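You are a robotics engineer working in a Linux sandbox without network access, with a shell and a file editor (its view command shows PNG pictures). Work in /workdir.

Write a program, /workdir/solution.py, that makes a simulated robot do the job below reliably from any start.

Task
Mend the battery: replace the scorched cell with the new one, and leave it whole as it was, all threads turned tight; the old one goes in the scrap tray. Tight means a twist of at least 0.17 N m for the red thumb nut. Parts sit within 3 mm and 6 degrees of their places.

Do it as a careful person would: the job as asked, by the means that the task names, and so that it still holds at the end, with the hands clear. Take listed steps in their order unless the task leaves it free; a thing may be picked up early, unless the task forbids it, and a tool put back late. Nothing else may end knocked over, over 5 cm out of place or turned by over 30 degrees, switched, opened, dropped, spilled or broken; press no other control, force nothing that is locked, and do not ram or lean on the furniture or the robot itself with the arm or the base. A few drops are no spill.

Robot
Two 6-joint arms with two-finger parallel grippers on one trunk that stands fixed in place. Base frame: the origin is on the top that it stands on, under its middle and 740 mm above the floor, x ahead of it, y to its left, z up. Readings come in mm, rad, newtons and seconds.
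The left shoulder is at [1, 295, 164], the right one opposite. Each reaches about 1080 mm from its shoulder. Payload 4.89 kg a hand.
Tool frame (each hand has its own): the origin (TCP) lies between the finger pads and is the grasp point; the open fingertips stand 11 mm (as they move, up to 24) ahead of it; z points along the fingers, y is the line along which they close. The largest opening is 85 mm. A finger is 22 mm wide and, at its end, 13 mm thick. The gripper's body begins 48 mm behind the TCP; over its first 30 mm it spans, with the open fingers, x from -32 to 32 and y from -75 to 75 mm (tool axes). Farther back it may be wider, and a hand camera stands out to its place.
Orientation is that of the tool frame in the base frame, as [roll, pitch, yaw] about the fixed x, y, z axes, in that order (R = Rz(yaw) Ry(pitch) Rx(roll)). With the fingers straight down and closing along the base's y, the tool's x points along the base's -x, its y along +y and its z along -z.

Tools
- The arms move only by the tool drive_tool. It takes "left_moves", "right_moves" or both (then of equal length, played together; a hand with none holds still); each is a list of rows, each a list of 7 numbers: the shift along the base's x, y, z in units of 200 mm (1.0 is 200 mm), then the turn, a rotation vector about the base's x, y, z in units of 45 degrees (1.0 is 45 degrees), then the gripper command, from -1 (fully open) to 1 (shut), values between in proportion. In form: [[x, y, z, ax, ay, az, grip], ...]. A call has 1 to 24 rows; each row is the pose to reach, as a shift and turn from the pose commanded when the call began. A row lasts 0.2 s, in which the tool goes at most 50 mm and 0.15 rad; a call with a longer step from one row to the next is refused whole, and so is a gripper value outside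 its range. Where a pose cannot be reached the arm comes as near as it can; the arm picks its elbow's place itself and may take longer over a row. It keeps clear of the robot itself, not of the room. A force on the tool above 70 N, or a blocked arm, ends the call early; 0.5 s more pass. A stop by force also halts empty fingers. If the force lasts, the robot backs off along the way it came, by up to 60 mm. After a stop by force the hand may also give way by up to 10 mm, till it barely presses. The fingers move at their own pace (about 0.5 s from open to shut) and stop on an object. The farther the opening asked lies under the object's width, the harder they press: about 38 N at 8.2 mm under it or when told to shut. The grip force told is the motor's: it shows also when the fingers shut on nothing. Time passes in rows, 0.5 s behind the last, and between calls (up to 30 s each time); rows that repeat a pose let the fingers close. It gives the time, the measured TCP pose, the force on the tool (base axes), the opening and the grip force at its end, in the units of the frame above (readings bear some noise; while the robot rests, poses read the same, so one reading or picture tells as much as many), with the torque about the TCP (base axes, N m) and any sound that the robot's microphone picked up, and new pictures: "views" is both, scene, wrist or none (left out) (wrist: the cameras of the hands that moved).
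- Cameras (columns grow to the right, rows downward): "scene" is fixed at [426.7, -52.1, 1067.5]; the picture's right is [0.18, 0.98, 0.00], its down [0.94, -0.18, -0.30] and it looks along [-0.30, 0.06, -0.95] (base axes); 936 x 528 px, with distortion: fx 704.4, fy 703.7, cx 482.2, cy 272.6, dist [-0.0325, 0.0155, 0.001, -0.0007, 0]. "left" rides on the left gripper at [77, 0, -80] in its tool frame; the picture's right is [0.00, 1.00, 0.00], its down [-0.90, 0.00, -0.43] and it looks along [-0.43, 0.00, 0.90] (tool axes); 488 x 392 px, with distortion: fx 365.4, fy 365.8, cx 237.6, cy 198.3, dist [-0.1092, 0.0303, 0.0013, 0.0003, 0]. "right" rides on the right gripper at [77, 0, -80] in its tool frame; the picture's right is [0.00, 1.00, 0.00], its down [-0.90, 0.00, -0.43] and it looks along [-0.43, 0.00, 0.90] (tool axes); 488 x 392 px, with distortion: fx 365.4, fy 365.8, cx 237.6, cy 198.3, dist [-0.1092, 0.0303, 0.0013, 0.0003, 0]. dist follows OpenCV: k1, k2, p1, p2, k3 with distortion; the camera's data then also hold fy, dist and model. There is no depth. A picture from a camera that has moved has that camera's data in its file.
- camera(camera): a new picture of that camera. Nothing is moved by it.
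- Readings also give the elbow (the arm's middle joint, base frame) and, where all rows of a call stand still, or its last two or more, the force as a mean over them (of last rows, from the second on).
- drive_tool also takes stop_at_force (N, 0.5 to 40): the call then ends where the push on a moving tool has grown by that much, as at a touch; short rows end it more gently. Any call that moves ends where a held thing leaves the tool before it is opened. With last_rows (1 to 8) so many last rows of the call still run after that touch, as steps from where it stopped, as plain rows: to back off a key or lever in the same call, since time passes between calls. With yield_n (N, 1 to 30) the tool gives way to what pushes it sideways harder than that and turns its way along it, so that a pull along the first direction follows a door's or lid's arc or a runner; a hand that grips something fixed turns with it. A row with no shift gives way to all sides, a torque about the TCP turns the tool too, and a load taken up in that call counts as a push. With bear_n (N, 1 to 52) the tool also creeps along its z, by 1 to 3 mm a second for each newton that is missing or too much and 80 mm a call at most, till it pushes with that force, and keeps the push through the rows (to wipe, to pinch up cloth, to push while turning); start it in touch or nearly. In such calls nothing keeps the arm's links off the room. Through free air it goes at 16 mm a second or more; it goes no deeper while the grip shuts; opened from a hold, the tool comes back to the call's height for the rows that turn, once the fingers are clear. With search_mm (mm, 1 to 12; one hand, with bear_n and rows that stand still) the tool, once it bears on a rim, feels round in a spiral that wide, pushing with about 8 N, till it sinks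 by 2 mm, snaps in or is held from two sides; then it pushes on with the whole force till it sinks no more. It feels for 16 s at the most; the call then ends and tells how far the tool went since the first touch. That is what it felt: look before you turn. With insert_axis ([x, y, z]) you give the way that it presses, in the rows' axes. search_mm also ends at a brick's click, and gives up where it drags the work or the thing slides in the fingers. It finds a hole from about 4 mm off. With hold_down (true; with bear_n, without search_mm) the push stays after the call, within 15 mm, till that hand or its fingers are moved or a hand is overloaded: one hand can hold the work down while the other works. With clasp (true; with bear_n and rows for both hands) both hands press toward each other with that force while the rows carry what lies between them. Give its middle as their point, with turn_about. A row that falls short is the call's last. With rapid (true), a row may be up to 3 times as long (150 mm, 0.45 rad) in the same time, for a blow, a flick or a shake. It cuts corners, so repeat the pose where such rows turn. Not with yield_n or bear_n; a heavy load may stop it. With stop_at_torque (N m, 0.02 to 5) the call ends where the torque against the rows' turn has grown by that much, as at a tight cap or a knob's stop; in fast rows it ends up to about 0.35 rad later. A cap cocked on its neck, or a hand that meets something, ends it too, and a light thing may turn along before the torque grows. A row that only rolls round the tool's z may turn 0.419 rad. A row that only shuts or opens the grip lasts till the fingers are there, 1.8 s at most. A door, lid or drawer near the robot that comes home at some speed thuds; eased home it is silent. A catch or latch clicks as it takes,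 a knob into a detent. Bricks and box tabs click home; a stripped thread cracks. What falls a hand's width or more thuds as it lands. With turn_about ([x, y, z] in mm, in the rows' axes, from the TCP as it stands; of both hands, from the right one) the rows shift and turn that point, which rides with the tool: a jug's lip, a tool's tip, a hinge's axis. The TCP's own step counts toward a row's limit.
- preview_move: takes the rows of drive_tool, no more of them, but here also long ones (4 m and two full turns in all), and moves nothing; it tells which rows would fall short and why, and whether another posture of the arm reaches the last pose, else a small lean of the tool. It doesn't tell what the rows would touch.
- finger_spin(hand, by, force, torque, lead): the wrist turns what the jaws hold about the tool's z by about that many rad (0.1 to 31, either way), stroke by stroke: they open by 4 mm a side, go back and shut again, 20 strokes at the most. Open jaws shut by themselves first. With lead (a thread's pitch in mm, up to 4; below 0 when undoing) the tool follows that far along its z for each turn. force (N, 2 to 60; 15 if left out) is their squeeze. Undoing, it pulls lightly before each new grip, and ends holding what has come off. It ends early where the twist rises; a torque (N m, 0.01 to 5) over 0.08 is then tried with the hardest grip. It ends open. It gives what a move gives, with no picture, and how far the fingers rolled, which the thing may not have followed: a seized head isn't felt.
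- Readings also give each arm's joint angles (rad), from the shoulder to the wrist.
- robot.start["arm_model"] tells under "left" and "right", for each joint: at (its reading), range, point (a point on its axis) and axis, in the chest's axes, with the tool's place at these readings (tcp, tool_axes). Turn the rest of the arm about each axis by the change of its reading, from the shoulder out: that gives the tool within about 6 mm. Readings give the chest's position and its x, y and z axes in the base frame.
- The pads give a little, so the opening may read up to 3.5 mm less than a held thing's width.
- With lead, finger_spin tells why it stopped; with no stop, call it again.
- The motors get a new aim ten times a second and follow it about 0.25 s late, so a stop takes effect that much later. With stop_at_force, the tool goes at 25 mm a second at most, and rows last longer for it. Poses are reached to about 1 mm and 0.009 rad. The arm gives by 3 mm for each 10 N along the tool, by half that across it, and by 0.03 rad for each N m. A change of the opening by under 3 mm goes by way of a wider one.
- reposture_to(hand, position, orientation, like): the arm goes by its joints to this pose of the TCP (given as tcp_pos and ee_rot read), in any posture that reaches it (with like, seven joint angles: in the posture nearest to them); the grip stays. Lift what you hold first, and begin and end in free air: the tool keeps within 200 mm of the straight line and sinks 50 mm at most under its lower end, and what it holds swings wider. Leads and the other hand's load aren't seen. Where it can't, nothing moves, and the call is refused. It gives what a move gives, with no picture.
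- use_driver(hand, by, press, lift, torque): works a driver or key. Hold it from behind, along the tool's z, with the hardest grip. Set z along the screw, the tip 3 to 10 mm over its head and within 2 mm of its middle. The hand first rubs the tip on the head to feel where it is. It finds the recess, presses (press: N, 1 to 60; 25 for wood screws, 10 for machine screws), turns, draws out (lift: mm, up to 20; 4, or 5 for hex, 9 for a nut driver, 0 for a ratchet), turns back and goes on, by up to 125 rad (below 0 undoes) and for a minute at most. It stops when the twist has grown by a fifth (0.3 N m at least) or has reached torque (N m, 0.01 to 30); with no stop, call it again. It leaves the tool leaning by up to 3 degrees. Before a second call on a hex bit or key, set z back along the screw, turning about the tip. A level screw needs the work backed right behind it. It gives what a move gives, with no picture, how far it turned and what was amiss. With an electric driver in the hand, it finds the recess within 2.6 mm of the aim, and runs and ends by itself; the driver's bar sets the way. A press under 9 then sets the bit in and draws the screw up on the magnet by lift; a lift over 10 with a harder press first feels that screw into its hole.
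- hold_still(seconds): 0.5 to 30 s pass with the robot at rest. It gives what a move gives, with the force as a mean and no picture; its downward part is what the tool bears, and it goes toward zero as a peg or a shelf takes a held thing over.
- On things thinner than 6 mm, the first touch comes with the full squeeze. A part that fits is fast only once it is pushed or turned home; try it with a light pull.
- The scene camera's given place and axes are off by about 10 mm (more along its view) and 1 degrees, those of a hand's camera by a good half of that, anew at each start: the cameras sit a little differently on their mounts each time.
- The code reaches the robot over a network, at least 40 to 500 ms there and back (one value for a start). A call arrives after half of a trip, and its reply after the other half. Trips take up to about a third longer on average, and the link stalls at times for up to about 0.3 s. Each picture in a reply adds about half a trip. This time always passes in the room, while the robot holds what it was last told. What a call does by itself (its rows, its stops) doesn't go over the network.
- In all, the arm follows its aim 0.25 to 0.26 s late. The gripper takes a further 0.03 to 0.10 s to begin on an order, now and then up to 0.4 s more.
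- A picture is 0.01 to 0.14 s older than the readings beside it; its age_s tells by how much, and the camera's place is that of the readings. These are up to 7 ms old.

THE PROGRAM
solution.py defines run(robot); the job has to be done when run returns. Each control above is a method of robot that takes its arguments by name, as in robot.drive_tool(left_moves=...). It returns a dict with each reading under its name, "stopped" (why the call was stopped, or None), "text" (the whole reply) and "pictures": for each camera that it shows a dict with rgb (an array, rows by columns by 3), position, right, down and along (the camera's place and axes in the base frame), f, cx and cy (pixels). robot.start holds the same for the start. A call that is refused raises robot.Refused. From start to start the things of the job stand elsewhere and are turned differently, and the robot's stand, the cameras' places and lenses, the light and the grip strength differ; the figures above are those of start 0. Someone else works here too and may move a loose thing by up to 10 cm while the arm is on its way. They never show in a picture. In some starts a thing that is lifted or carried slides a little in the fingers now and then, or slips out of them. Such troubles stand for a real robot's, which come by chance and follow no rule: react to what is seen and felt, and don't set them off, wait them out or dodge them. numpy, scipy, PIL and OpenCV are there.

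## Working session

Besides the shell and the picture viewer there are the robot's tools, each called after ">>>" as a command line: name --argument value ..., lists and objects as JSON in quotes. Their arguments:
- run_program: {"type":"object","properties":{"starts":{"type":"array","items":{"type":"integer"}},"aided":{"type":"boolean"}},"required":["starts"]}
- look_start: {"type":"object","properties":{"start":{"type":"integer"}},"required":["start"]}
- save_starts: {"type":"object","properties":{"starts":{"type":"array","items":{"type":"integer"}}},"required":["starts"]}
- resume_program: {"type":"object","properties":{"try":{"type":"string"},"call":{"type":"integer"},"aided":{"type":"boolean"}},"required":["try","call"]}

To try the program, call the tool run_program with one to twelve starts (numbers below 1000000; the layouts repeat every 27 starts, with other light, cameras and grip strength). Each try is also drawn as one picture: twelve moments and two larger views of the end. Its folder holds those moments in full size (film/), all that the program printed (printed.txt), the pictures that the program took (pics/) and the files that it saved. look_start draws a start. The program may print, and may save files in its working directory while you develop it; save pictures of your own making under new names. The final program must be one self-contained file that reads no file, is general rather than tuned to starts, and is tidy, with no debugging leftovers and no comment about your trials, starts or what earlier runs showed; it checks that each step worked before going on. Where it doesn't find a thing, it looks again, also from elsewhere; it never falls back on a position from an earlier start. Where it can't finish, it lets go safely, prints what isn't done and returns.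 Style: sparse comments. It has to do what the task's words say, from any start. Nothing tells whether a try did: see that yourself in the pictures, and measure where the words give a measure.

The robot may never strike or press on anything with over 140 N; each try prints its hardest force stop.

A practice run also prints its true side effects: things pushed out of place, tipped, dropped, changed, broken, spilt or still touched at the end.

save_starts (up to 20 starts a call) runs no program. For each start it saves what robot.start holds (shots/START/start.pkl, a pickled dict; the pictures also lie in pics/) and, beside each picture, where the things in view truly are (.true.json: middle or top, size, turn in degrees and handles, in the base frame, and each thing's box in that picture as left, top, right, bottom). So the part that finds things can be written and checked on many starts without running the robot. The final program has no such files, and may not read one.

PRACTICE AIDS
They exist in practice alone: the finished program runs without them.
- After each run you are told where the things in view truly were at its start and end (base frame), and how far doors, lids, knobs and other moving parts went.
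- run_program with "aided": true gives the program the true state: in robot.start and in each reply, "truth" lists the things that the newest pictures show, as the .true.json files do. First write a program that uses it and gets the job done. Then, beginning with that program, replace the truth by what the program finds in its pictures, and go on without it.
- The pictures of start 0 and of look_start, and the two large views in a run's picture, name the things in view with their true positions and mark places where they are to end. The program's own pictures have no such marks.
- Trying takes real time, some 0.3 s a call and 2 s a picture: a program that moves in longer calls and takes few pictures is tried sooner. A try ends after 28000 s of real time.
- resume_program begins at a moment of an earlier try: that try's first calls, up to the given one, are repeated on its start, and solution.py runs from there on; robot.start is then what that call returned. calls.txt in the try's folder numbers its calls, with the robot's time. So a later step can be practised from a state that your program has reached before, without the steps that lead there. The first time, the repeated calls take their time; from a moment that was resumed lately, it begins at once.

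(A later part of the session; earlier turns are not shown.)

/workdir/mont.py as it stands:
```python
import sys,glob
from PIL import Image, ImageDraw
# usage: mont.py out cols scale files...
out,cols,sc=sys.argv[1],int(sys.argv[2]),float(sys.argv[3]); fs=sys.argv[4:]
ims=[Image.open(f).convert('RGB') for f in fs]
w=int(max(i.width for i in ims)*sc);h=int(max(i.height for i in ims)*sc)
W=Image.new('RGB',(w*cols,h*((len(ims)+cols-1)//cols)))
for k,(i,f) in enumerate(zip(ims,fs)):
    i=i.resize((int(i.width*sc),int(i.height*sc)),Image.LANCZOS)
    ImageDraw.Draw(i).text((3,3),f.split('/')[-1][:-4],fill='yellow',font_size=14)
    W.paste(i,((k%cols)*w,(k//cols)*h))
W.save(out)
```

View /workdir/v/a.png

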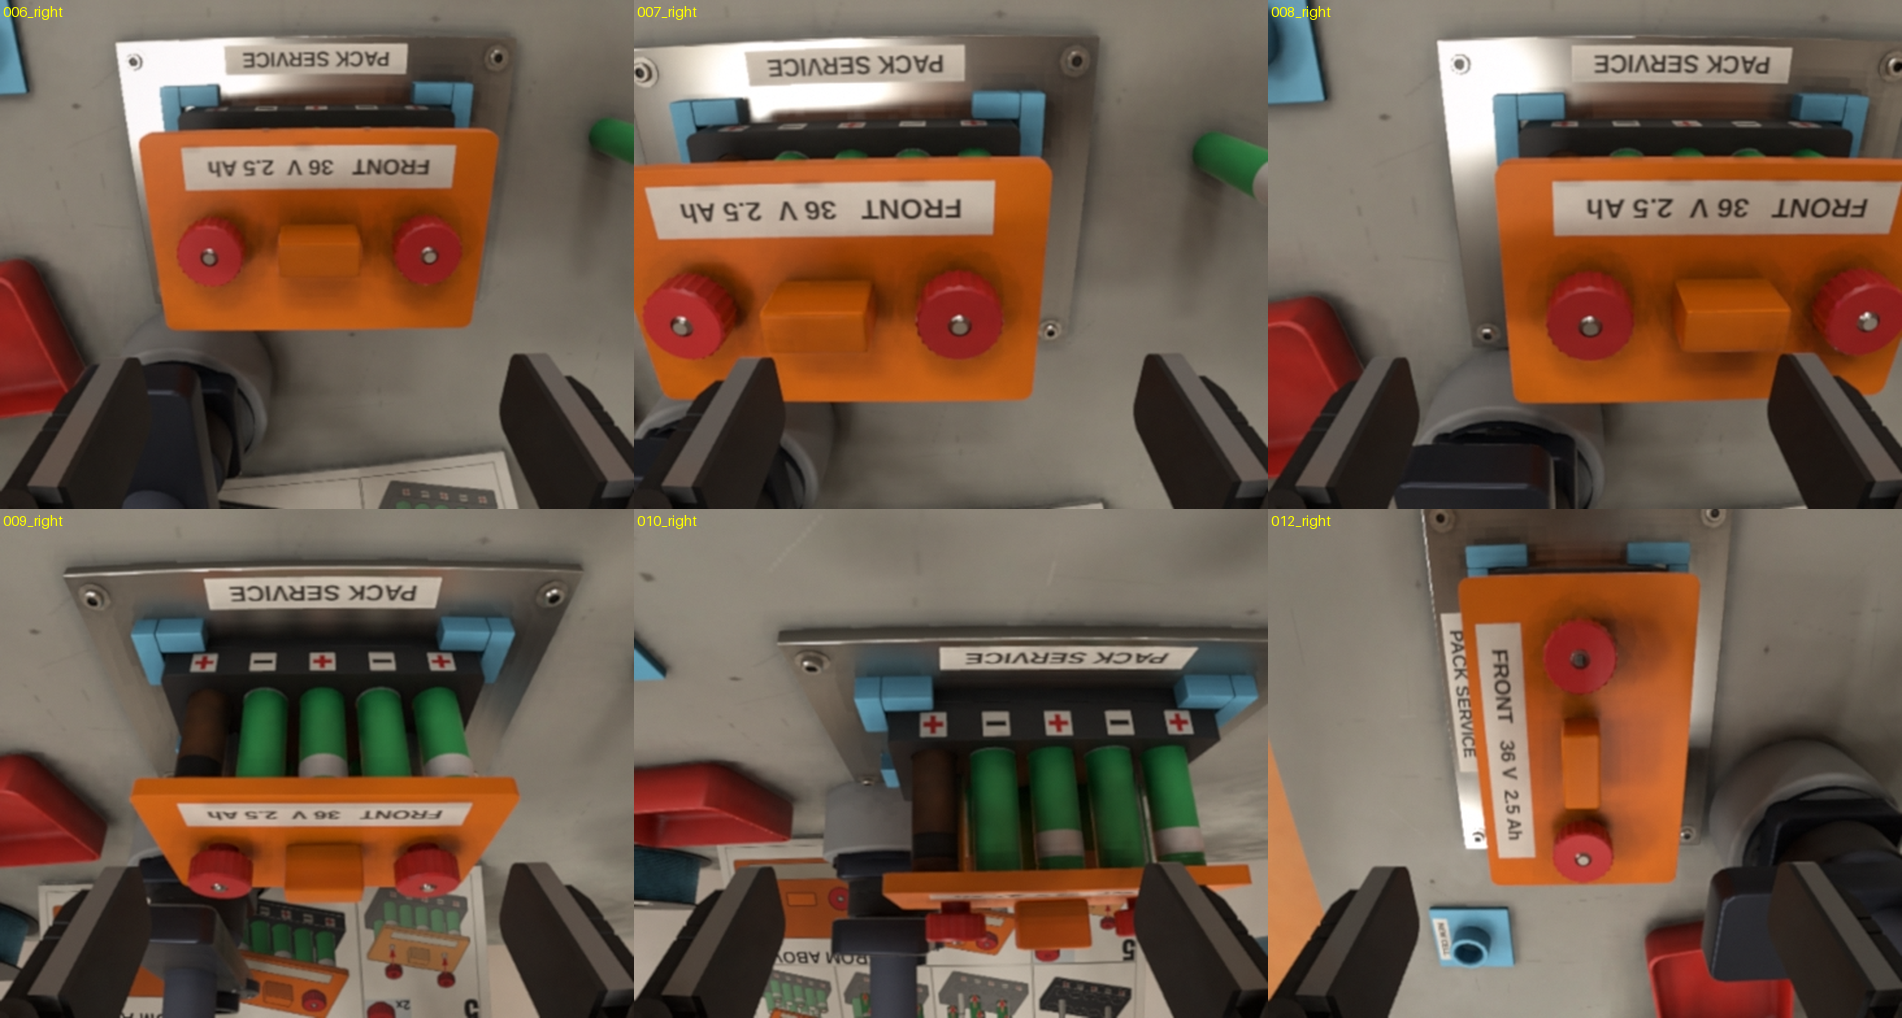

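View /workdir/runs/003_start0/film.png

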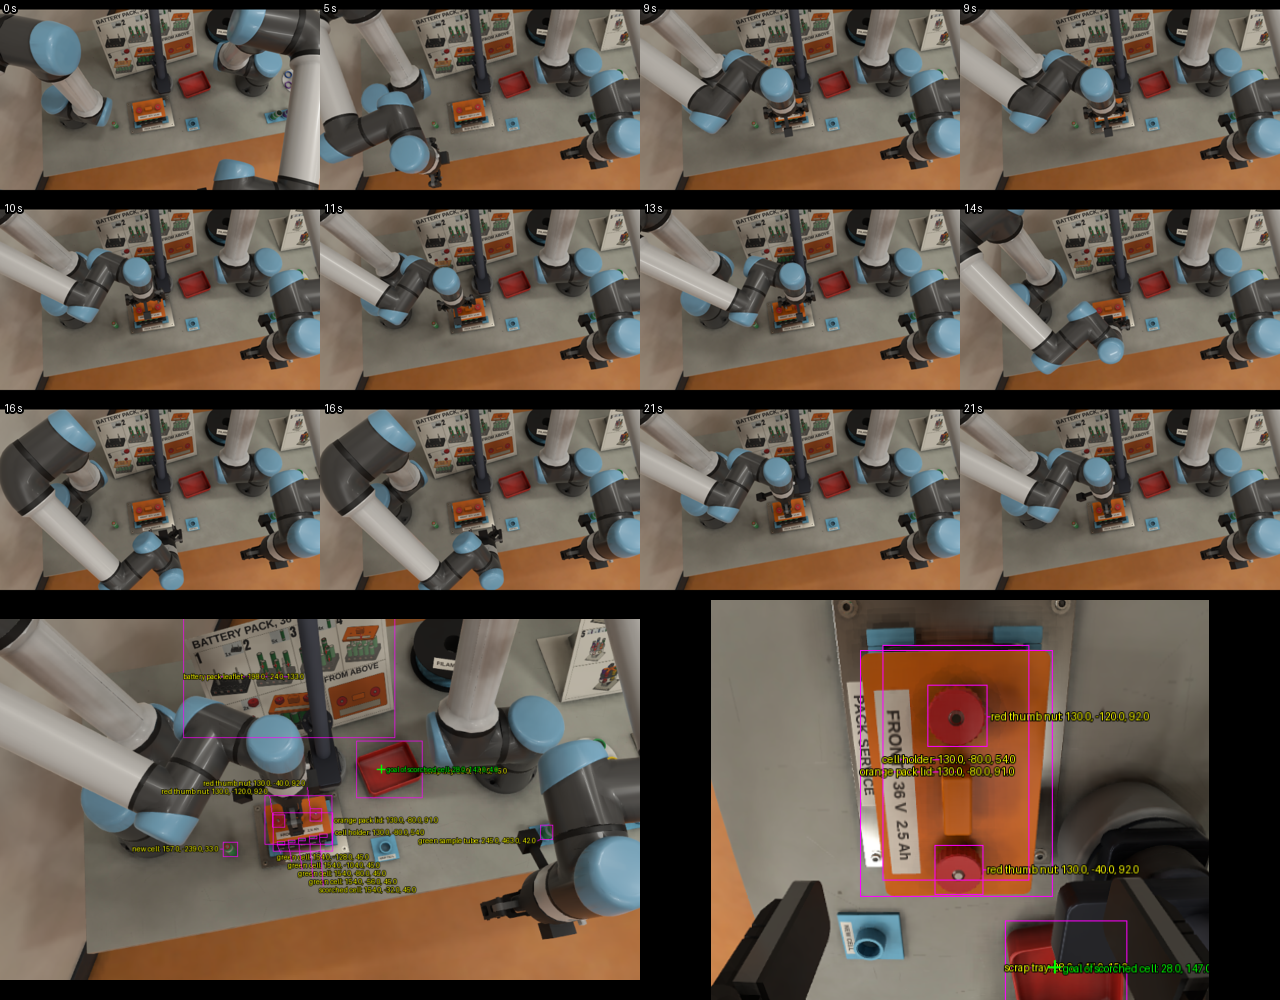

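```bash
cd /workdir; cat > base.py <<'E'
import numpy as np, time
from scipy.spatial.transform import Rotation as Rot

def down(yaw, tilt=0):
    return Rot.from_euler('z', yaw, degrees=True)*Rot.from_euler('y', tilt, degrees=True)*Rot.from_euler('x', 180, degrees=True)
def G(gap): return float(np.clip(1-2*gap/85,-1,1))
class A:
    def __init__(s, robot):
        s.r=robot; s.last=robot.start; s.cmd={h:s.pose(h) for h in('left','right')}; s.g={'left':-1,'right':-1}
    def pose(s,h):
        return np.array(s.last[h+'_tcp_pos']), Rot.from_euler('xyz', s.last[h+'_ee_rot'])
    def show(s,h,tag=''):
        l=s.last;p,R=s.pose(h);m=R.as_matrix()
        extra=[x for x in l['text'].split('\n') if not x.startswith(('left_','right_','chest','time_s','right joints','left joints'))]
        print(tag,h[0],'t',l['time_s'],p,'yaw %.1f'%np.degrees(np.arctan2(m[1,0],m[0,0])),'z',np.round(m[:2,2],3),'F',l[h+'_contact_force'],'T',l[h+'_wrist_torque'],'gap',l[h+'_finger_gap'],l[h+'_grip_force'],'|',l['stopped'],extra)
    def sync(s,h): s.cmd[h]=s.pose(h)
    def go(s,h,p=None,R=None,gap=None,step=40,hold=1,turn=0.14,**k):
        p0,R0=s.cmd[h]
        p=p0 if p is None else np.array(p,float); R=R0 if R is None else R
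        if gap is not None: s.g[h]=G(gap)
        d=p-p0; rv=(R*R0.inv()).as_rotvec()
        n=int(max(np.linalg.norm(d)/step,np.linalg.norm(rv)/turn))+1
        if n>24-hold:
            s.go(h,p0+d/2,Rot.from_rotvec(rv/2)*R0,None,step,0,turn); return s.go(h,p,R,None,step,hold,turn,**k)
        rows=[[*(d*i/n/200),*(rv*i/n/(np.pi/4)),s.g[h]] for i in list(range(1,n+1))+[n]*hold]
        s.last=s.r.drive_tool(**{h+'_moves':rows},**k)
        s.cmd[h]=(p,R)
        if s.last['stopped'] or 'bear_n' in k: s.sync(h)
        s.show(h,'go %s'%np.round(p,1))
        return s.last
    def still(s,h,t=0.5):
        s.last=s.r.hold_still(seconds=t); s.show(h,'still')
    def spin(s,h,**k):
        s.last=s.r.finger_spin(hand=h,**k); s.show(h,'spin %s'%k); s.sync(h)
    def pic(s,c,names=('nut','lid','new','scorched','holder')):
        r=s.r.camera(camera=c)
        print('  pic',c,[(t['name'][:9],t.get('centre'),t['yaw'],t.get('tilt')) for t in r.get('truth',[]) if any(n in t['name'] for n in names)])
        return r
E
cat base.py > solution.py; cat >> solution.py <<'E'
def run(robot):
    a=A(robot);h='right'
    a.go('left',[400,150,200],down(180))
    a.go('left',[260,60,120],down(90,50))
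    a.go(h,[350,-200,200],down(270))
    a.go(h,[260,-200,40]); a.still(h); a.still(h,1)
    for gap in (85,50,33,25,18,0):
        a.go(h,[260,-200,32],gap=gap,hold=3)
        a.go(h,[260,-200,0],step=2,stop_at_force=3)
        a.still(h)
    a.go(h,[260,-200,150],gap=36)
    a.go(h,[130,-120,150],down(-90+30))
    a.go(h,[130,-120,109],step=15)
    a.pic('left')
    a.go(h,gap=20,hold=3)
    a.pic('right')
    a.spin(h,by=-1.0,force=30,lead=-1.0)
    a.pic('left');a.pic('right')
E
```

```text
(no output)
```

>>> run_program --starts '[0]' --aided true

```text
start 0: the program ran to its end; ended at 68 s after 33 calls; force stops 0; side effects: bp nut0 is still touched; picture: runs/004_start0/film.png
truly, at the start (base frame, mm): green cell middle [154.0, -128.0, 45.0], turned 90.0 degrees; green cell middle [154.0, -104.0, 45.0], turned 90.0 degrees; green cell middle [154.0, -80.0, 45.0], turned 90.0 degrees; green cell middle [154.0, -56.0, 45.0], turned 90.0 degrees; new cell middle [157.0, -239.0, 33.0], turned -81.0 degrees; orange pack lid middle [130.0, -80.0, 91.0], turned 90.0 degrees; red thumb nut middle [130.0, -120.0, 92.0], turned 90.0 degrees; red thumb nut middle [130.0, -40.0, 92.0], turned 90.0 degrees; scorched cell middle [154.0, -32.0, 45.0], turned 90.0 degrees; scrap tray top [28.0, 147.0, 4.0], turned -79.0 degrees
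truly, at the end (base frame, mm): green cell middle [151.0, -129.0, 49.0], turned 88.0 degrees; green cell middle [151.0, -105.0, 49.0], turned 89.0 degrees; green cell middle [151.0, -81.0, 49.0], turned 88.0 degrees; green cell middle [151.0, -57.0, 49.0], turned 89.0 degrees; new cell middle [157.0, -239.0, 33.0], turned -81.0 degrees; green cell middle [103.0, -81.0, 46.0], turned 90.0 degrees; green cell middle [103.0, -57.0, 46.0], turned 90.0 degrees; green cell middle [103.0, -33.0, 46.0], turned 91.0 degrees; orange pack lid middle [124.0, -81.0, 93.0], turned 90.0 degrees; red thumb nut middle [124.0, -121.0, 95.0], turned 84.0 degrees; red thumb nut middle [124.0, -41.0, 95.0], turned 91.0 degrees; scorched cell middle [151.0, -33.0, 49.0], turned 91.0 degrees; scrap tray top [28.0, 147.0, 4.0], turned -79.0 degrees; cell holder middle [127.0, -81.0, 56.0], turned 90.0 degrees; scrap tray middle [28.0, 147.0, 15.0], turned -79.0 degrees; battery pack leaflet middle [-198.0, -24.0, 133.0], turned 97.0 degrees
, 0.0, 0.0] gap 0.0 28.8 | stopped in row 7 (right hand): the force on the tool changed by as much as was asked; the commanded pose now lies on the row's line, as far along as the tool got ["stopped in row 7 (right hand): the force on the tool changed by as much as was asked; the commanded pose now lies on the row's line, as far along as the tool got"]
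still r t 40.2 [ 258.6 -200.    23.8] yaw -90.0 z [-0.001  0.002] F [-0.1, 0.1, -1.1] T [-0.02, -0.04, 0.02] gap 0.0 28.6 | None []
go [ 260. -200.  150.] r t 41.8 [ 261.8 -201.   149. ] yaw -90.0 z [-0.001  0.002] F [-0.1, 0.2, 0.1] T [-0.01, -0.01, 0.0] gap 35.6 0.1 | None []
go [ 130. -120.  150.] r t 43.4 [ 131.3 -120.2  149.9] yaw -59.9 z [ 0.003 -0.002] F [0.1, -0.4, -0.9] T [-0.01, -0.01, 0.02] gap 35.6 0.1 | None []
go [ 130. -120.  109.] r t 44.7 [ 131.4 -120.4  108.7] yaw -59.9 z [ 0.002 -0.001] F [0.4, -0.1, 0.5] T [0.0, 0.04, -0.02] gap 35.6 0.0 | None []
  pic left [('new cell', [157.0, -239.0, 33.0], -81.0, 0), ('orange pa', [130.0, -80.0, 91.0], 90.0, 0), ('red thumb', [130.0, -120.0, 92.0], 90.0, 0), ('red thumb', [130.0, -40.0, 92.0], 90.0, 0), ('scorched ', [154.0, -32.0, 45.0], 90.0, 0), ('cell hold', [130.0, -80.0, 54.0], 90.0, 0)]
go [ 130. -120.  109.] r t 46.4 [ 131.3 -120.5  108.8] yaw -59.9 z [ 0.002 -0.001] F [-0.2, 0.7, -0.5] T [-0.01, 0.0, 0.0] gap 24.7 17.9 | None []
  pic right [('new cell', [157.0, -239.0, 33.0], -81.0, 0), ('orange pa', [131.0, -80.0, 91.0], 90.0, 0), ('red thumb', [131.0, -120.0, 92.0], 90.0, 0), ('red thumb', [130.0, -40.0, 92.0], 90.0, 0), ('scorched ', [155.0, -31.0, 45.0], 90.0, 0), ('cell hold', [131.0, -80.0, 54.0], 90.0, 0)]
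spin {'by': -1.0, 'force': 30, 'lead': -1.0} r t 68.0 [ 146.4 -118.6  118.2] yaw 14.4 z [0.026 0.018] F [3.2, 0.1, -1.7] T [0.04, -0.05, -0.04] gap 0.0 30.6 | the grip shut on nothing ['fingers rolled: -0.506', 'strokes: 1', 'stopped: the grip shut on nothing']
  pic left [('new cell', [157.0, -239.0, 33.0], -81.0, 0), ('orange pa', [124.0, -81.0, 93.0], 90.0, 4), ('red thumb', [124.0, -121.0, 95.0], 84.0, 4), ('red thumb', [124.0, -41.0, 95.0], 91.0, 4), ('scorched ', [151.0, -33.0, 49.0], 91.0, 4), ('cell hold', [126.0, -81.0, 56.0], 90.0, 4)]
  pic right [('new cell', [157.0, -239.0, 33.0], -81.0, 0), ('orange pa', [124.0, -81.0, 93.0], 90.0, 4), ('red thumb', [124.0, -121.0, 95.0], 84.0, 4), ('red thumb', [124.0, -41.0, 95.0], 91.0, 4), ('scorched ', [151.0, -33.0, 49.0], 91.0, 4), ('cell hold', [127.0, -81.0, 56.0], 90.0, 4)]
```

```bash
cd /workdir; cut -c1-190 runs/004_start0/printed.txt | head -27; cat runs/004_start0/calls.txt | tail -8; python3 mont.py v/a.png 3 1.2 $(ls runs/004_start0/pics/*.png | grep -v 000_)
```

```text
go [400. 150. 200.] l t 2.0 [400.2 149.7 197.8] yaw -180.0 z [ 0.    -0.002] F [0.5, -0.3, 0.4] T [0.0, 0.02, 0.02] gap 85.4 0.0 | None []
go [260.  60. 120.] l t 5.2 [265.1  64.  123.5] yaw 95.4 z [ 0.034 -0.748] F [0.2, 0.4, 0.0] T [-0.02, -0.05, -0.01] gap 85.4 0.1 | None ["left hand out of reach, approached as far as the ar
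go [ 350. -200.  200.] r t 8.4 [ 350.5 -201.8  199.5] yaw -89.9 z [0.002 0.002] F [-0.3, -0.3, 0.1] T [0.0, -0.03, 0.01] gap 85.2 0.0 | None []
go [ 260. -200.   40.] r t 10.2 [ 260.7 -201.4   40.7] yaw -90.0 z [0.002 0.002] F [0.1, 0.2, 0.0] T [0.0, -0.01, 0.02] gap 85.2 0.1 | None []
still r t 11.2 [ 260.8 -201.5   40.8] yaw -90.0 z [0.002 0.002] F [-0.2, 0.1, -0.7] T [0.01, -0.02, 0.02] gap 85.2 0.0 | None []
still r t 12.8 [ 260.8 -201.5   40.8] yaw -90.0 z [0.002 0.002] F [0.3, 0.1, 0.9] T [0.0, -0.02, 0.0] gap 85.2 0.1 | None []
go [ 260. -200.   32.] r t 14.2 [ 260.  -200.1   33. ] yaw -90.0 z [0.002 0.002] F [-0.2, 0.3, 0.3] T [-0.02, 0.02, 0.0] gap 85.2 0.0 | None []
go [ 260. -200.    0.] r t 17.4 [ 260.  -200.    10.9] yaw -90.0 z [-0.001  0.002] F [0.0, 0.0, 1.9] T [-0.05, 0.06, -0.01] gap 85.2 0.6 | stopped in row 13 (right hand): the force on the to
still r t 18.5 [ 260.  -200.    10.9] yaw -90.0 z [-0.001  0.002] F [0.7, 0.5, 1.2] T [0.0, -0.02, 0.0] gap 85.2 0.3 | None []
go [ 260. -200.   32.] r t 19.9 [ 260.1 -200.    32.6] yaw -90.0 z [-0.001  0.002] F [-0.4, 0.2, 0.6] T [0.01, 0.01, 0.02] gap 50.2 0.0 | None []
go [ 260. -200.    0.] r t 22.0 [ 259.9 -199.    21. ] yaw -90.0 z [-0.001  0.002] F [-0.2, 1.0, 0.5] T [0.02, 0.05, 0.02] gap 50.2 0.1 | stopped in row 8 (right hand): the force on the tool
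still r t 23.1 [ 259.9 -199.    21. ] yaw -90.0 z [-0.001  0.002] F [0.4, 0.7, -0.1] T [0.0, 0.05, 0.0] gap 50.2 0.1 | None []
go [ 260. -200.   32.] r t 24.4 [ 259.5 -200.9   31.2] yaw -90.0 z [-0.001  0.002] F [-0.4, 0.0, 0.1] T [0.02, -0.01, 0.0] gap 33.3 0.0 | None []
go [ 260. -200.    0.] r t 26.3 [ 261.1 -200.7   23.3] yaw -90.0 z [-0.001  0.002] F [0.4, 0.5, 0.1] T [0.0, -0.01, -0.02] gap 33.3 0.1 | stopped in row 7 (right hand): the force on the tool
still r t 27.4 [ 261.1 -200.7   23.3] yaw -90.0 z [-0.001  0.002] F [0.2, 0.7, 1.1] T [-0.04, -0.08, 0.01] gap 33.3 0.0 | None []
go [ 260. -200.   32.] r t 28.8 [ 258.9 -200.6   32.1] yaw -90.0 z [-0.001  0.002] F [-0.1, -0.6, -0.6] T [-0.04, 0.0, 0.01] gap 25.4 0.0 | None []
go [ 260. -200.    0.] r t 30.6 [ 259.4 -201.6   23.9] yaw -90.0 z [-0.001  0.002] F [0.6, -0.7, 0.4] T [0.0, 0.02, -0.01] gap 25.4 0.1 | stopped in row 6 (right hand): the force on the tool
still r t 31.7 [ 259.4 -201.6   23.9] yaw -90.0 z [-0.001  0.002] F [0.1, 0.1, 0.4] T [0.03, 0.03, -0.01] gap 25.4 0.0 | None []
go [ 260. -200.   32.] r t 33.0 [ 258.7 -199.6   32.3] yaw -90.0 z [-0.001  0.002] F [0.4, 0.1, 0.6] T [-0.01, 0.0, -0.01] gap 17.2 0.1 | None []
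go [ 260. -200.    0.] r t 34.7 [ 259.9 -198.5   24.3] yaw -90.0 z [-0.001  0.002] F [-0.2, 0.1, -0.1] T [0.02, 0.01, 0.0] gap 17.2 0.0 | stopped in row 6 (right hand): the force on the tool
still r t 35.8 [ 259.9 -198.5   24.5] yaw -90.0 z [-0.001  0.002] F [-0.1, -0.9, 0.6] T [-0.02, -0.02, -0.01] gap 17.2 0.1 | None []
go [ 260. -200.   32.] r t 37.2 [ 259.3 -199.3   31.6] yaw -90.0 z [-0.001  0.002] F [-0.4, 0.3, -1.4] T [0.0, 0.01, -0.01] gap 0.0 28.6 | None []
go [ 260. -200.    0.] r t 39.1 [ 258.6 -200.    23.8] yaw -90.0 z [-0.001  0.002] F [-0.6, -0.2, 0.3] T [-0.01, 0.0, 0.0] gap 0.0 28.8 | stopped in row 7 (right hand): the force on the tool
still r t 40.2 [ 258.6 -200.    23.8] yaw -90.0 z [-0.001  0.002] F [-0.1, 0.1, -1.1] T [-0.02, -0.04, 0.02] gap 0.0 28.6 | None []
go [ 260. -200.  150.] r t 41.8 [ 261.8 -201.   149. ] yaw -90.0 z [-0.001  0.002] F [-0.1, 0.2, 0.1] T [-0.01, -0.01, 0.0] gap 35.6 0.1 | None []
go [ 130. -120.  150.] r t 43.4 [ 131.3 -120.2  149.9] yaw -59.9 z [ 0.003 -0.002] F [0.1, -0.4, -0.9] T [-0.01, -0.01, 0.02] gap 35.6 0.1 | None []
go [ 130. -120.  109.] r t 44.7 [ 131.4 -120.4  108.7] yaw -59.9 z [ 0.002 -0.001] F [0.4, -0.1, 0.5] T [0.0, 0.04, -0.02] gap 35.6 0.0 | None []
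26 43.4 s drive_tool
27 44.7 s drive_tool
28 44.8 s camera
29 46.4 s drive_tool
30 46.5 s camera
31 68.0 s finger_spin
32 68.0 s camera
33 68.2 s camera
```

View /workdir/v/a.png

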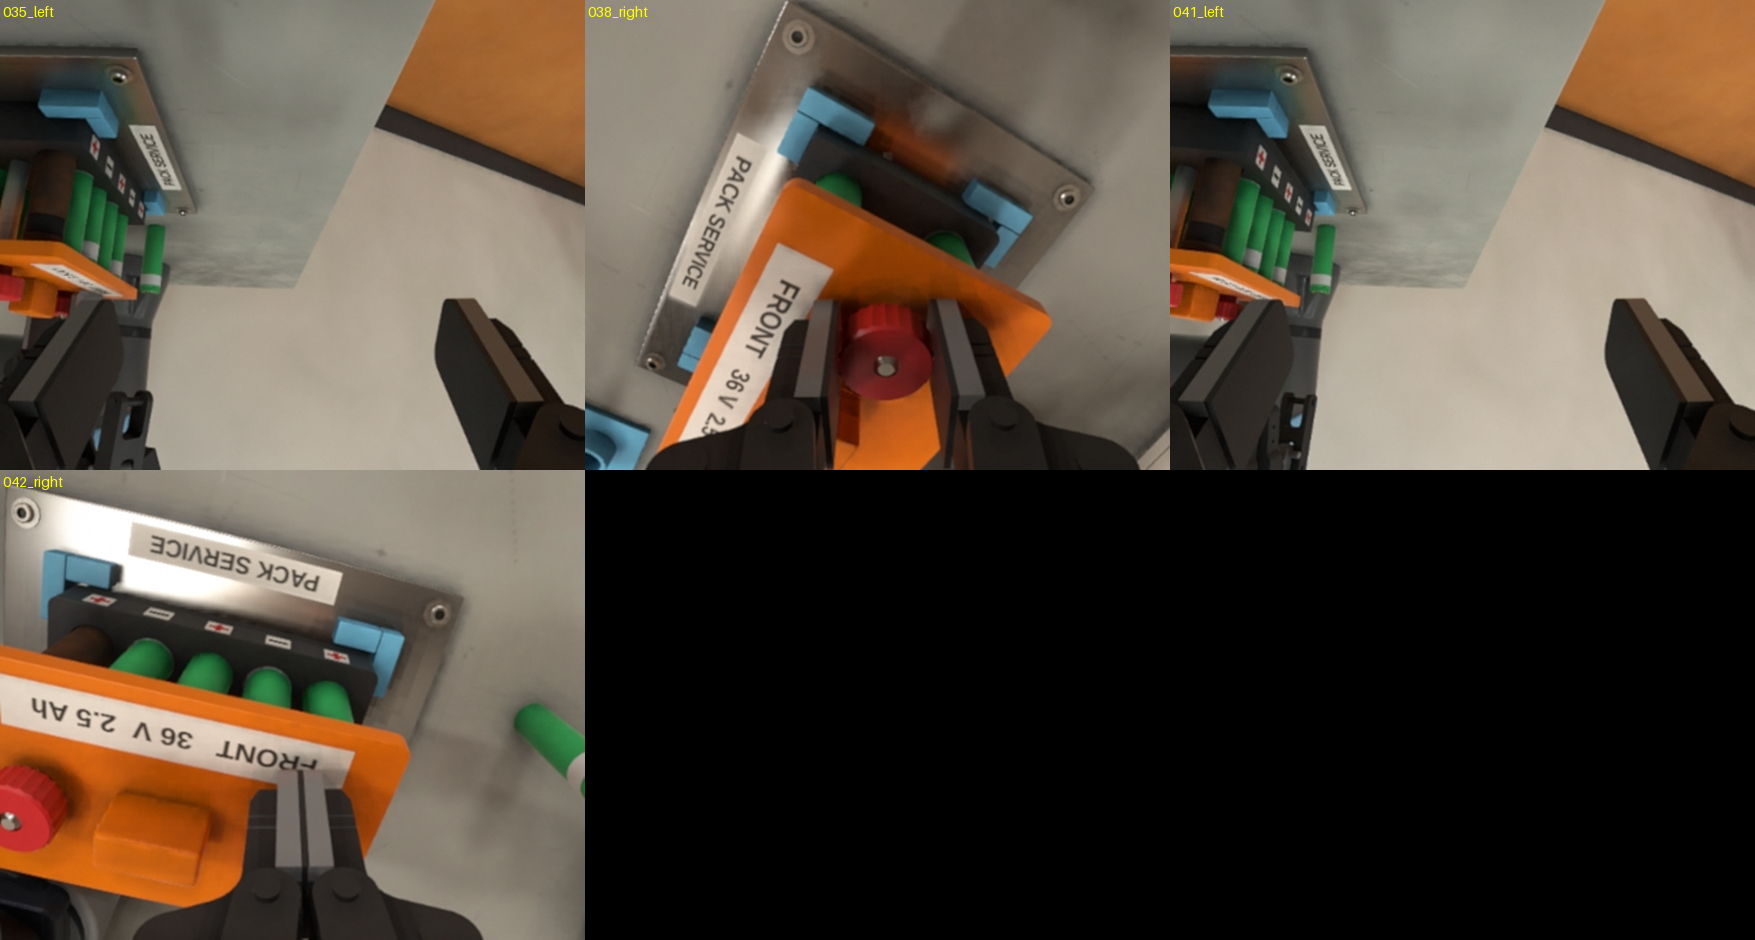

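```bash
cd /workdir; cat base.py > solution.py; cat >> solution.py <<'E'
def run(robot):
    a=A(robot);h='right'
    a.go('left',[400,150,200],down(180))
    a.go(h,[350,-200,200],down(270))
    a.go(h,[130,-120,150],down(-128),gap=36)
    T=np.array([130,-120,125.])
    a.go(h,T)
    for i in range(6):
        a.go(h,a.cmd[h][0]+T-a.pose(h)[0])
    for i in range(3): a.go(h)
    for i in range(3): a.go(h,a.cmd[h][0]-[0,0,1])
    for i in range(3): a.go(h,a.cmd[h][0]-[0,0,4],step=1)
    for i in range(2):
        a.go(h,R=down(-52),turn=0.4);a.go(h,R=down(-128),turn=0.4)
    a.go(h,gap=40,hold=0);a.go(h,gap=34,hold=0)
    T=np.array([130,-120,110.])
    for i in range(2):
        a.go(h,a.cmd[h][0]+T-a.pose(h)[0])
    a.spin(h,by=-1.3,force=30,lead=-1.0)
    a.pic('right')
E
sed -i "s/print(tag,h\[0\],'t'/extra=[x[:110] for x in extra if not x.startswith('stopped in')]; print(tag,h[0],'t'/; s/'|',l\['stopped'\],extra/'|',(l['stopped'] or '')[:90],*extra/" base.py solution.py
```

```text
(no output)
```

>>> run_program --starts '[0]' --aided true

```text
start 0: the program ran to its end; ended at 43 s after 29 calls; force stops 0; side effects: none; picture: runs/005_start0/film.png
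truly, at the start (base frame, mm): green cell middle [154.0, -128.0, 45.0], turned 90.0 degrees; green cell middle [154.0, -104.0, 45.0], turned 90.0 degrees; green cell middle [154.0, -80.0, 45.0], turned 90.0 degrees; green cell middle [154.0, -56.0, 45.0], turned 90.0 degrees; new cell middle [157.0, -239.0, 33.0], turned -81.0 degrees; orange pack lid middle [130.0, -80.0, 91.0], turned 90.0 degrees; red thumb nut middle [130.0, -120.0, 92.0], turned 90.0 degrees; red thumb nut middle [130.0, -40.0, 92.0], turned 90.0 degrees; scorched cell middle [154.0, -32.0, 45.0], turned 90.0 degrees; scrap tray top [28.0, 147.0, 4.0], turned -79.0 degrees
truly, at the end (base frame, mm): green cell middle [153.0, -128.0, 45.0], turned 90.0 degrees; green cell middle [154.0, -80.0, 45.0], turned 90.0 degrees; green cell middle [154.0, -56.0, 45.0], turned 90.0 degrees; new cell middle [157.0, -239.0, 33.0], turned -81.0 degrees; green cell middle [105.0, -128.0, 45.0], turned 90.0 degrees; orange pack lid middle [130.0, -80.0, 91.0], turned 90.0 degrees; red thumb nut middle [129.0, -120.0, 92.0], turned 165.0 degrees; red thumb nut middle [130.0, -40.0, 92.0], turned 90.0 degrees; scorched cell middle [154.0, -32.0, 45.0], turned 90.0 degrees; scrap tray top [28.0, 147.0, 4.0], turned -79.0 degrees; cell holder middle [130.0, -80.0, 54.0], turned 90.0 degrees; scrap tray middle [28.0, 147.0, 15.0], turned -79.0 degrees; battery pack leaflet middle [-198.0, -24.0, 133.0], turned 97.0 degrees
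 0.1 | 
go [ 129.6 -120.5  123.6] r t 18.0 [ 130.3 -121.1  123.1] yaw -127.7 z [-0.004  0.001] F [-0.2, 0.7, 0.1] T [0.02, 0.02, -0.01] gap 36.4 0.1 | 
go [ 129.6 -120.5  122.6] r t 19.0 [ 130.1 -121.   122.2] yaw -127.7 z [-0.004  0.001] F [-0.3, -0.1, 0.2] T [0.0, 0.0, 0.02] gap 36.4 0.1 | 
go [ 129.6 -120.5  121.6] r t 19.9 [ 129.6 -120.7  121.5] yaw -127.7 z [-0.004  0.001] F [0.1, -0.4, -0.5] T [0.02, 0.02, -0.03] gap 36.4 0.1 | 
go [ 129.6 -120.5  117.6] r t 21.7 [ 129.8 -120.4  118.2] yaw -127.7 z [-0.004  0.001] F [0.3, 0.1, 0.0] T [-0.04, -0.08, 0.01] gap 36.4 0.0 | 
go [ 129.6 -120.5  113.6] r t 23.5 [ 129.5 -120.7  113.7] yaw -127.7 z [-0.004  0.001] F [-0.1, -0.6, -0.6] T [-0.02, -0.02, -0.02] gap 36.4 0.2 | 
go [ 129.6 -120.5  109.6] r t 25.3 [ 129.7 -120.7  109.2] yaw -127.7 z [-0.004  0.001] F [-0.5, -0.1, -1.1] T [0.0, 0.02, -0.03] gap 36.4 0.0 | 
go [ 129.6 -120.5  109.6] r t 26.9 [ 129.7 -120.7  109. ] yaw -51.9 z [-0.002  0.002] F [-1.1, -0.3, 0.7] T [0.02, 0.0, 0.0] gap 36.4 0.0 | 
go [ 129.6 -120.5  109.6] r t 28.5 [ 129.6 -120.8  108.9] yaw -128.1 z [0.    0.001] F [0.2, -0.4, 0.7] T [0.01, -0.01, 0.02] gap 36.4 0.1 | 
go [ 129.6 -120.5  109.6] r t 30.0 [ 129.5 -120.4  108.7] yaw -52.0 z [-0.004  0.002] F [0.6, -0.5, -0.6] T [0.0, 0.03, 0.01] gap 36.4 0.0 | 
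go [ 129.6 -120.5  109.6] r t 31.6 [ 129.5 -120.6  109.1] yaw -128.1 z [0.001 0.003] F [0.1, 0.5, -0.2] T [0.05, -0.02, -0.02] gap 36.4 0.0 | 
go [ 129.6 -120.5  109.6] r t 32.9 [ 129.5 -120.6  109.1] yaw -128.1 z [0.001 0.003] F [-0.6, -0.5, -0.3] T [0.01, -0.01, 0.02] gap 40.2 0.1 | 
go [ 129.6 -120.5  109.6] r t 33.9 [ 129.5 -120.6  109. ] yaw -128.1 z [0.001 0.003] F [0.4, -0.4, 0.0] T [-0.01, -0.02, 0.01] gap 34.2 0.1 | 
go [ 130.1 -119.9  110.6] r t 34.9 [ 130.5 -119.8  110. ] yaw -128.1 z [0.001 0.003] F [-0.1, -0.3, 0.0] T [0.0, 0.0, 0.0] gap 34.2 0.0 | 
go [ 129.6 -120.1  110.6] r t 35.9 [ 129.2 -120.6  110.1] yaw -128.1 z [0.001 0.003] F [0.1, -1.4, 0.3] T [0.01, 0.03, -0.02] gap 34.2 0.2 | 
spin {'by': -1.3, 'force': 30, 'lead': -1.0} r t 43.1 [ 130.  -120.6  110.1] yaw -53.6 z [-0.003  0.001] F [-0.4, 0.2, -0.3] T [-0.02, 0.01, 0.0] gap 37.1 0.2 |  fingers rolled: -1.292 strokes: 2
  pic right [('new cell', [157.0, -239.0, 33.0], -81.0, 0), ('orange pa', [130.0, -80.0, 91.0], 90.0, 0), ('red thumb', [129.0, -120.0, 92.0], 165.0, 0), ('red thumb', [130.0, -40.0, 92.0], 90.0, 0), ('scorched ', [154.0, -32.0, 45.0], 90.0, 0), ('cell hold', [130.0, -80.0, 54.0], 90.0, 0)]
```

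```bash
cd /workdir; d=$(ls -d runs/* | tail -1); cut -c1-260 $d/printed.txt | sed 's/F \[.*T \[[^]]*\]//' | head -24
```

```text
go [400. 150. 200.] l t 2.0 [400.5 149.5 198.2] yaw -180.0 z [ 0.    -0.002]  gap 85.4 0.0 | 
go [ 350. -200.  200.] r t 5.2 [ 348.2 -200.5  198.7] yaw -90.0 z [ 0.001 -0.002]  gap 85.2 0.1 | 
go [ 130. -120.  150.] r t 7.2 [ 130.1 -119.2  152.4] yaw -127.8 z [-0.002 -0.001]  gap 36.4 0.1 | 
go [ 130. -120.  125.] r t 8.1 [ 131.1 -119.2  125.8] yaw -127.7 z [-0.004  0.001]  gap 36.4 0.0 | 
go [ 128.9 -120.8  124.2] r t 9.1 [ 129.4 -119.8  125.7] yaw -127.7 z [-0.004  0.001]  gap 36.4 0.1 | 
go [ 129.5 -121.   123.5] r t 10.1 [ 129.  -120.8  123.9] yaw -127.7 z [-0.004  0.001]  gap 36.4 0.1 | 
go [ 130.5 -120.2  124.6] r t 11.1 [ 130.3 -119.9  125. ] yaw -127.7 z [-0.004  0.001]  gap 36.4 0.0 | 
go [ 130.2 -120.3  124.6] r t 12.1 [ 130.3 -119.9  125. ] yaw -127.7 z [-0.004  0.001]  gap 36.4 0.1 | 
go [ 129.9 -120.4  124.6] r t 13.1 [ 130.3 -119.9  125. ] yaw -127.7 z [-0.004  0.001]  gap 36.4 0.0 | 
go [ 129.6 -120.5  124.6] r t 14.1 [ 130.  -120.9  124.8] yaw -127.7 z [-0.004  0.001]  gap 36.4 0.0 | 
go [ 129.6 -120.5  124.6] r t 15.0 [ 130.  -120.9  124.8] yaw -127.7 z [-0.004  0.001]  gap 36.4 0.0 | 
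go [ 129.6 -120.5  124.6] r t 16.0 [ 130.  -120.9  124.8] yaw -127.7 z [-0.004  0.001]  gap 36.4 0.0 | 
go [ 129.6 -120.5  124.6] r t 17.0 [ 130.  -120.9  124.8] yaw -127.7 z [-0.004  0.001]  gap 36.4 0.1 | 
go [ 129.6 -120.5  123.6] r t 18.0 [ 130.3 -121.1  123.1] yaw -127.7 z [-0.004  0.001]  gap 36.4 0.1 | 
go [ 129.6 -120.5  122.6] r t 19.0 [ 130.1 -121.   122.2] yaw -127.7 z [-0.004  0.001]  gap 36.4 0.1 | 
go [ 129.6 -120.5  121.6] r t 19.9 [ 129.6 -120.7  121.5] yaw -127.7 z [-0.004  0.001]  gap 36.4 0.1 | 
go [ 129.6 -120.5  117.6] r t 21.7 [ 129.8 -120.4  118.2] yaw -127.7 z [-0.004  0.001]  gap 36.4 0.0 | 
go [ 129.6 -120.5  113.6] r t 23.5 [ 129.5 -120.7  113.7] yaw -127.7 z [-0.004  0.001]  gap 36.4 0.2 | 
go [ 129.6 -120.5  109.6] r t 25.3 [ 129.7 -120.7  109.2] yaw -127.7 z [-0.004  0.001]  gap 36.4 0.0 | 
go [ 129.6 -120.5  109.6] r t 26.9 [ 129.7 -120.7  109. ] yaw -51.9 z [-0.002  0.002]  gap 36.4 0.0 | 
go [ 129.6 -120.5  109.6] r t 28.5 [ 129.6 -120.8  108.9] yaw -128.1 z [0.    0.001]  gap 36.4 0.1 | 
go [ 129.6 -120.5  109.6] r t 30.0 [ 129.5 -120.4  108.7] yaw -52.0 z [-0.004  0.002]  gap 36.4 0.0 | 
go [ 129.6 -120.5  109.6] r t 31.6 [ 129.5 -120.6  109.1] yaw -128.1 z [0.001 0.003]  gap 36.4 0.0 | 
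go [ 129.6 -120.5  109.6] r t 32.9 [ 129.5 -120.6  109.1] yaw -128.1 z [0.001 0.003]  gap 40.2 0.1 | 
```

```bash
cd /workdir; cat base.py > solution.py; cat >> solution.py <<'E'
def run(robot):
    a=A(robot);h='right'
    a.go(h,[130,-120,110.],down(-128),gap=33,turn=0.14)
    u=np.pi/4; S=np.radians(76)
    for k in range(14):
        rows=[]
        for j in range(2):
            rows+=[[0,0,0,0,0,0,G(18)]]
            rows+=[[0,0,0,0,0,S*f/u,G(18)] for f in (.25,.5,.75,1,1)]
            rows+=[[0,0,0,0,0,S/u,G(32)]]
            rows+=[[0,0,0,0,0,S*f/u,G(32)] for f in (.7,.4,.1,0)]
        a.last=robot.drive_tool(right_moves=rows); a.g[h]=G(32); a.show(h,'strokes')
        a.go(h,gap=18,hold=0)
        p=a.cmd[h][0]
        a.go(h,p+[0,0,3],step=1.1,hold=2,stop_at_force=2)
        r=a.pic(h,('nut',))
        z=[t for t in r['truth'] if 'nut' in t['name'] and t['centre'][1]<-100][0]['centre'][2]
        a.go(h,p,hold=1)
        a.go(h,gap=32,hold=0)
        a.go(h,[130,-120,z+18])
        if z>103: break
E
```

```text
(no output)
```

>>> resume_program --try "runs/005_start0" --call 29 --aided true

```text
start 0: the program ran to its end; ended at 210 s after 99 calls; force stops 0; side effects: none; picture: runs/006_start0/film.png
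truly, at the start (base frame, mm): green cell middle [154.0, -128.0, 45.0], turned 90.0 degrees; green cell middle [154.0, -104.0, 45.0], turned 90.0 degrees; green cell middle [154.0, -80.0, 45.0], turned 90.0 degrees; green cell middle [154.0, -56.0, 45.0], turned 90.0 degrees; new cell middle [157.0, -239.0, 33.0], turned -81.0 degrees; orange pack lid middle [130.0, -80.0, 91.0], turned 90.0 degrees; red thumb nut middle [130.0, -120.0, 92.0], turned 90.0 degrees; red thumb nut middle [130.0, -40.0, 92.0], turned 90.0 degrees; scorched cell middle [154.0, -32.0, 45.0], turned 90.0 degrees; scrap tray top [28.0, 147.0, 4.0], turned -79.0 degrees
truly, at the end (base frame, mm): green cell middle [154.0, -129.0, 45.0], turned 90.0 degrees; green cell middle [154.0, -105.0, 45.0], turned 90.0 degrees; green cell middle [154.0, -81.0, 45.0], turned 90.0 degrees; green cell middle [154.0, -56.0, 45.0], turned 90.0 degrees; new cell middle [157.0, -239.0, 33.0], turned -81.0 degrees; green cell middle [106.0, -129.0, 45.0], turned 90.0 degrees; orange pack lid middle [130.0, -81.0, 91.0], turned 90.0 degrees; red thumb nut middle [130.0, -121.0, 98.0], turned 138.0 degrees; red thumb nut middle [130.0, -41.0, 92.0], turned 90.0 degrees; scorched cell middle [154.0, -32.0, 45.0], turned 90.0 degrees; scrap tray top [28.0, 147.0, 4.0], turned -79.0 degrees; cell holder middle [130.0, -81.0, 54.0], turned 90.0 degrees; scrap tray middle [28.0, 147.0, 15.0], turned -79.0 degrees; battery pack leaflet middle [-198.0, -24.0, 133.0], turned 97.0 degrees
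thumb', [130.0, -121.0, 97.0], -167.0, 0), ('red thumb', [130.0, -41.0, 92.0], 90.0, 0)]
go [ 130. -120.  115.] r t 183.6 [ 130.3 -120.1  115.3] yaw -128.1 z [0.007 0.   ] F [0.0, 0.1, -0.6] T [-0.01, 0.01, 0.02] gap 24.7 23.0 | 
go [ 130. -120.  115.] r t 184.5 [ 130.3 -120.1  115.3] yaw -128.1 z [0.007 0.   ] F [-0.5, 0.5, -1.1] T [0.0, 0.01, -0.02] gap 32.5 0.1 | 
go [ 130. -120.  115.] r t 185.5 [ 130.3 -120.1  115.3] yaw -128.1 z [0.007 0.   ] F [0.3, -0.6, -0.4] T [0.03, 0.03, -0.03] gap 32.5 0.1 | 
strokes r t 191.7 [ 129.8 -119.8  114.6] yaw -128.1 z [ 0.002 -0.004] F [-0.6, -1.0, 0.1] T [-0.01, 0.01, 0.01] gap 31.6 0.2 | 
go [ 130. -120.  115.] r t 193.2 [ 129.9 -119.9  114.6] yaw -128.1 z [ 0.004 -0.003] F [-0.2, 1.1, -0.5] T [0.0, 0.04, 0.03] gap 24.6 22.8 | 
go [ 130. -120.  118.] r t 194.2 [ 129.9 -119.9  114.6] yaw -128.1 z [ 0.004 -0.003] F [-0.9, -0.3, -0.3] T [0.02, 0.0, 0.01] gap 24.6 22.6 | stopped in row 2 (right hand): the force on the tool changed by as much as was asked; the 
  pic right [('red thumb', [130.0, -120.0, 98.0], -15.0, 0), ('red thumb', [130.0, -40.0, 92.0], 90.0, 0)]
go [ 130. -120.  115.] r t 195.3 [ 129.9 -119.9  114.6] yaw -128.1 z [ 0.004 -0.003] F [-0.3, 0.5, -0.1] T [0.0, -0.02, -0.02] gap 24.6 22.5 | 
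go [ 130. -120.  115.] r t 196.3 [ 129.9 -119.9  114.6] yaw -128.1 z [ 0.004 -0.003] F [0.4, 0.1, 0.2] T [0.02, -0.02, 0.0] gap 31.7 0.0 | 
go [ 130. -120.  116.] r t 197.3 [ 129.7 -119.8  115.7] yaw -128.1 z [ 0.004 -0.003] F [0.2, -0.6, 0.3] T [-0.01, -0.05, 0.02] gap 31.7 0.1 | 
strokes r t 203.7 [ 130.5 -120.2  116.6] yaw -128.1 z [ 0.006 -0.002] F [-0.5, 0.5, 0.4] T [0.02, 0.0, -0.01] gap 31.7 0.1 | 
go [ 130. -120.  116.] r t 205.2 [ 130.4 -120.2  116.6] yaw -128.1 z [ 0.006 -0.002] F [1.0, -0.2, -0.5] T [0.0, 0.02, -0.04] gap 24.8 22.2 | 
go [ 130. -120.  119.] r t 206.8 [ 129.9 -120.1  119.3] yaw -128.1 z [ 0.006 -0.002] F [-0.4, -0.6, 0.3] T [0.03, -0.04, 0.0] gap 24.8 22.3 | 
  pic right [('red thumb', [130.0, -120.0, 101.0], 137.0, 1), ('red thumb', [130.0, -41.0, 92.0], 90.0, 0)]
go [ 130. -120.  116.] r t 207.9 [ 129.7 -120.   116.4] yaw -128.1 z [ 0.006 -0.002] F [-0.7, 0.7, 1.3] T [-0.01, -0.01, 0.01] gap 24.8 21.8 | 
go [ 130. -120.  116.] r t 208.8 [ 129.7 -120.   116.3] yaw -128.1 z [ 0.006 -0.002] F [0.2, -0.2, -0.9] T [-0.01, 0.03, 0.02] gap 31.8 0.2 | 
go [ 130. -120.  119.] r t 209.8 [ 129.9 -120.1  119.5] yaw -128.1 z [ 0.006 -0.002] F [-0.3, -0.7, -0.5] T [-0.01, -0.05, 0.01] gap 31.8 0.1 |
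```

```bash
cd /workdir; d=$(ls -d runs/* | tail -1); grep -A1 -B1 -E 'pic' $d/printed.txt | grep -v '^--' | sed 's/T \[[^]]*\]//; s/z \[[^]]*\]//' | cut -c1-150 | awk 'NR%3!=0'
```

```text
go [ 130. -120.  113.] r t 54.3 [ 129.9 -119.9  110.3] yaw -128.4  F [0.3, -0.6, 0.6]  gap 24.8 22.2 | stopped in row 2 (right hand): the force on the
  pic right [('red thumb', [130.0, -120.0, 93.0], -42.0, 0), ('red thumb', [130.0, -40.0, 92.0], 90.0, 0)]
go [ 130. -120.  114.] r t 66.1 [ 129.8 -120.   111.1] yaw -128.0  F [-0.3, -0.6, -0.1]  gap 25.0 22.0 | stopped in row 2 (right hand): the force on t
  pic right [('red thumb', [130.0, -120.0, 93.0], 110.0, 0), ('red thumb', [130.0, -40.0, 92.0], 90.0, 0)]
go [ 130. -120.  114.] r t 77.8 [ 130.1 -120.1  110.3] yaw -128.3  F [0.0, 1.3, 0.5]  gap 24.6 22.1 | stopped in row 2 (right hand): the force on the 
  pic right [('red thumb', [130.0, -120.0, 94.0], -98.0, 0), ('red thumb', [129.0, -40.0, 92.0], 91.0, 0)]
go [ 130. -120.  115.] r t 89.6 [ 129.6 -119.8  112. ] yaw -128.3  F [-0.4, 0.3, -0.5]  gap 24.6 22.4 | stopped in row 2 (right hand): the force on th
  pic right [('red thumb', [129.0, -120.0, 94.0], 54.0, 0), ('red thumb', [130.0, -40.0, 92.0], 90.0, 0)]
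go [ 130. -120.  115.] r t 101.4 [ 129.8 -119.7  111.9] yaw -128.1  F [-2.8, 0.8, -0.2]  gap 25.0 22.3 | stopped in row 2 (right hand): the force on t
  pic right [('red thumb', [130.0, -120.0, 94.0], -154.0, 0), ('red thumb', [130.0, -40.0, 92.0], 90.0, 0)]
go [ 130. -120.  115.] r t 113.2 [ 130.3 -120.2  112. ] yaw -128.2  F [0.6, -0.4, 0.6]  gap 24.7 22.4 | stopped in row 2 (right hand): the force on th
  pic right [('red thumb', [130.0, -121.0, 95.0], -1.0, 0), ('red thumb', [130.0, -41.0, 92.0], 90.0, 0)]
go [ 130. -120.  116.] r t 124.2 [ 130.  -120.1  113.1] yaw -128.4  F [0.0, -0.9, 0.5]  gap 24.3 22.9 | stopped in row 2 (right hand): the force on th
  pic right [('red thumb', [130.0, -121.0, 95.0], 151.0, 0), ('red thumb', [130.0, -41.0, 92.0], 90.0, 0)]
go [ 130. -120.  116.] r t 135.5 [ 130.6 -119.8  113.2] yaw -128.0  F [-0.7, 0.1, -0.2]  gap 24.5 21.8 | stopped in row 3 (right hand): the force on t
  pic right [('red thumb', [130.0, -120.0, 96.0], -57.0, 0), ('red thumb', [130.0, -40.0, 92.0], 90.0, 0)]
go [ 130. -120.  117.] r t 147.2 [ 129.6 -120.2  114.1] yaw -128.3  F [-0.6, -0.2, 0.4]  gap 24.0 22.4 | stopped in row 2 (right hand): the force on t
  pic right [('red thumb', [129.0, -121.0, 96.0], 96.0, 0), ('red thumb', [129.0, -41.0, 92.0], 90.0, 0)]
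go [ 130. -120.  117.] r t 158.9 [ 129.6 -120.   113.7] yaw -128.2  F [-0.2, -0.1, 0.1]  gap 23.7 22.3 | stopped in row 2 (right hand): the force on t
  pic right [('red thumb', [129.0, -120.0, 97.0], -112.0, 0), ('red thumb', [129.0, -40.0, 92.0], 90.0, 0)]
go [ 130. -120.  118.] r t 170.8 [ 130.1 -120.   115.6] yaw -128.2  F [-0.6, -2.1, 0.3]  gap 24.4 22.5 | stopped in row 2 (right hand): the force on t
  pic right [('red thumb', [130.0, -121.0, 97.0], 40.0, 0), ('red thumb', [130.0, -41.0, 92.0], 90.0, 0)]
go [ 130. -120.  118.] r t 182.4 [ 130.3 -120.1  115.3] yaw -128.1  F [-0.6, -1.1, 0.6]  gap 24.7 23.0 | stopped in row 3 (right hand): the force on t
  pic right [('red thumb', [130.0, -121.0, 97.0], -167.0, 0), ('red thumb', [130.0, -41.0, 92.0], 90.0, 0)]
go [ 130. -120.  118.] r t 194.2 [ 129.9 -119.9  114.6] yaw -128.1  F [-0.9, -0.3, -0.3]  gap 24.6 22.6 | stopped in row 2 (right hand): the force on 
  pic right [('red thumb', [130.0, -120.0, 98.0], -15.0, 0), ('red thumb', [130.0, -40.0, 92.0], 90.0, 0)]
go [ 130. -120.  119.] r t 206.8 [ 129.9 -120.1  119.3] yaw -128.1  F [-0.4, -0.6, 0.3]  gap 24.8 22.3 | 
  pic right [('red thumb', [130.0, -120.0, 101.0], 137.0, 1), ('red thumb', [130.0, -41.0, 92.0], 90.0, 0)]
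```

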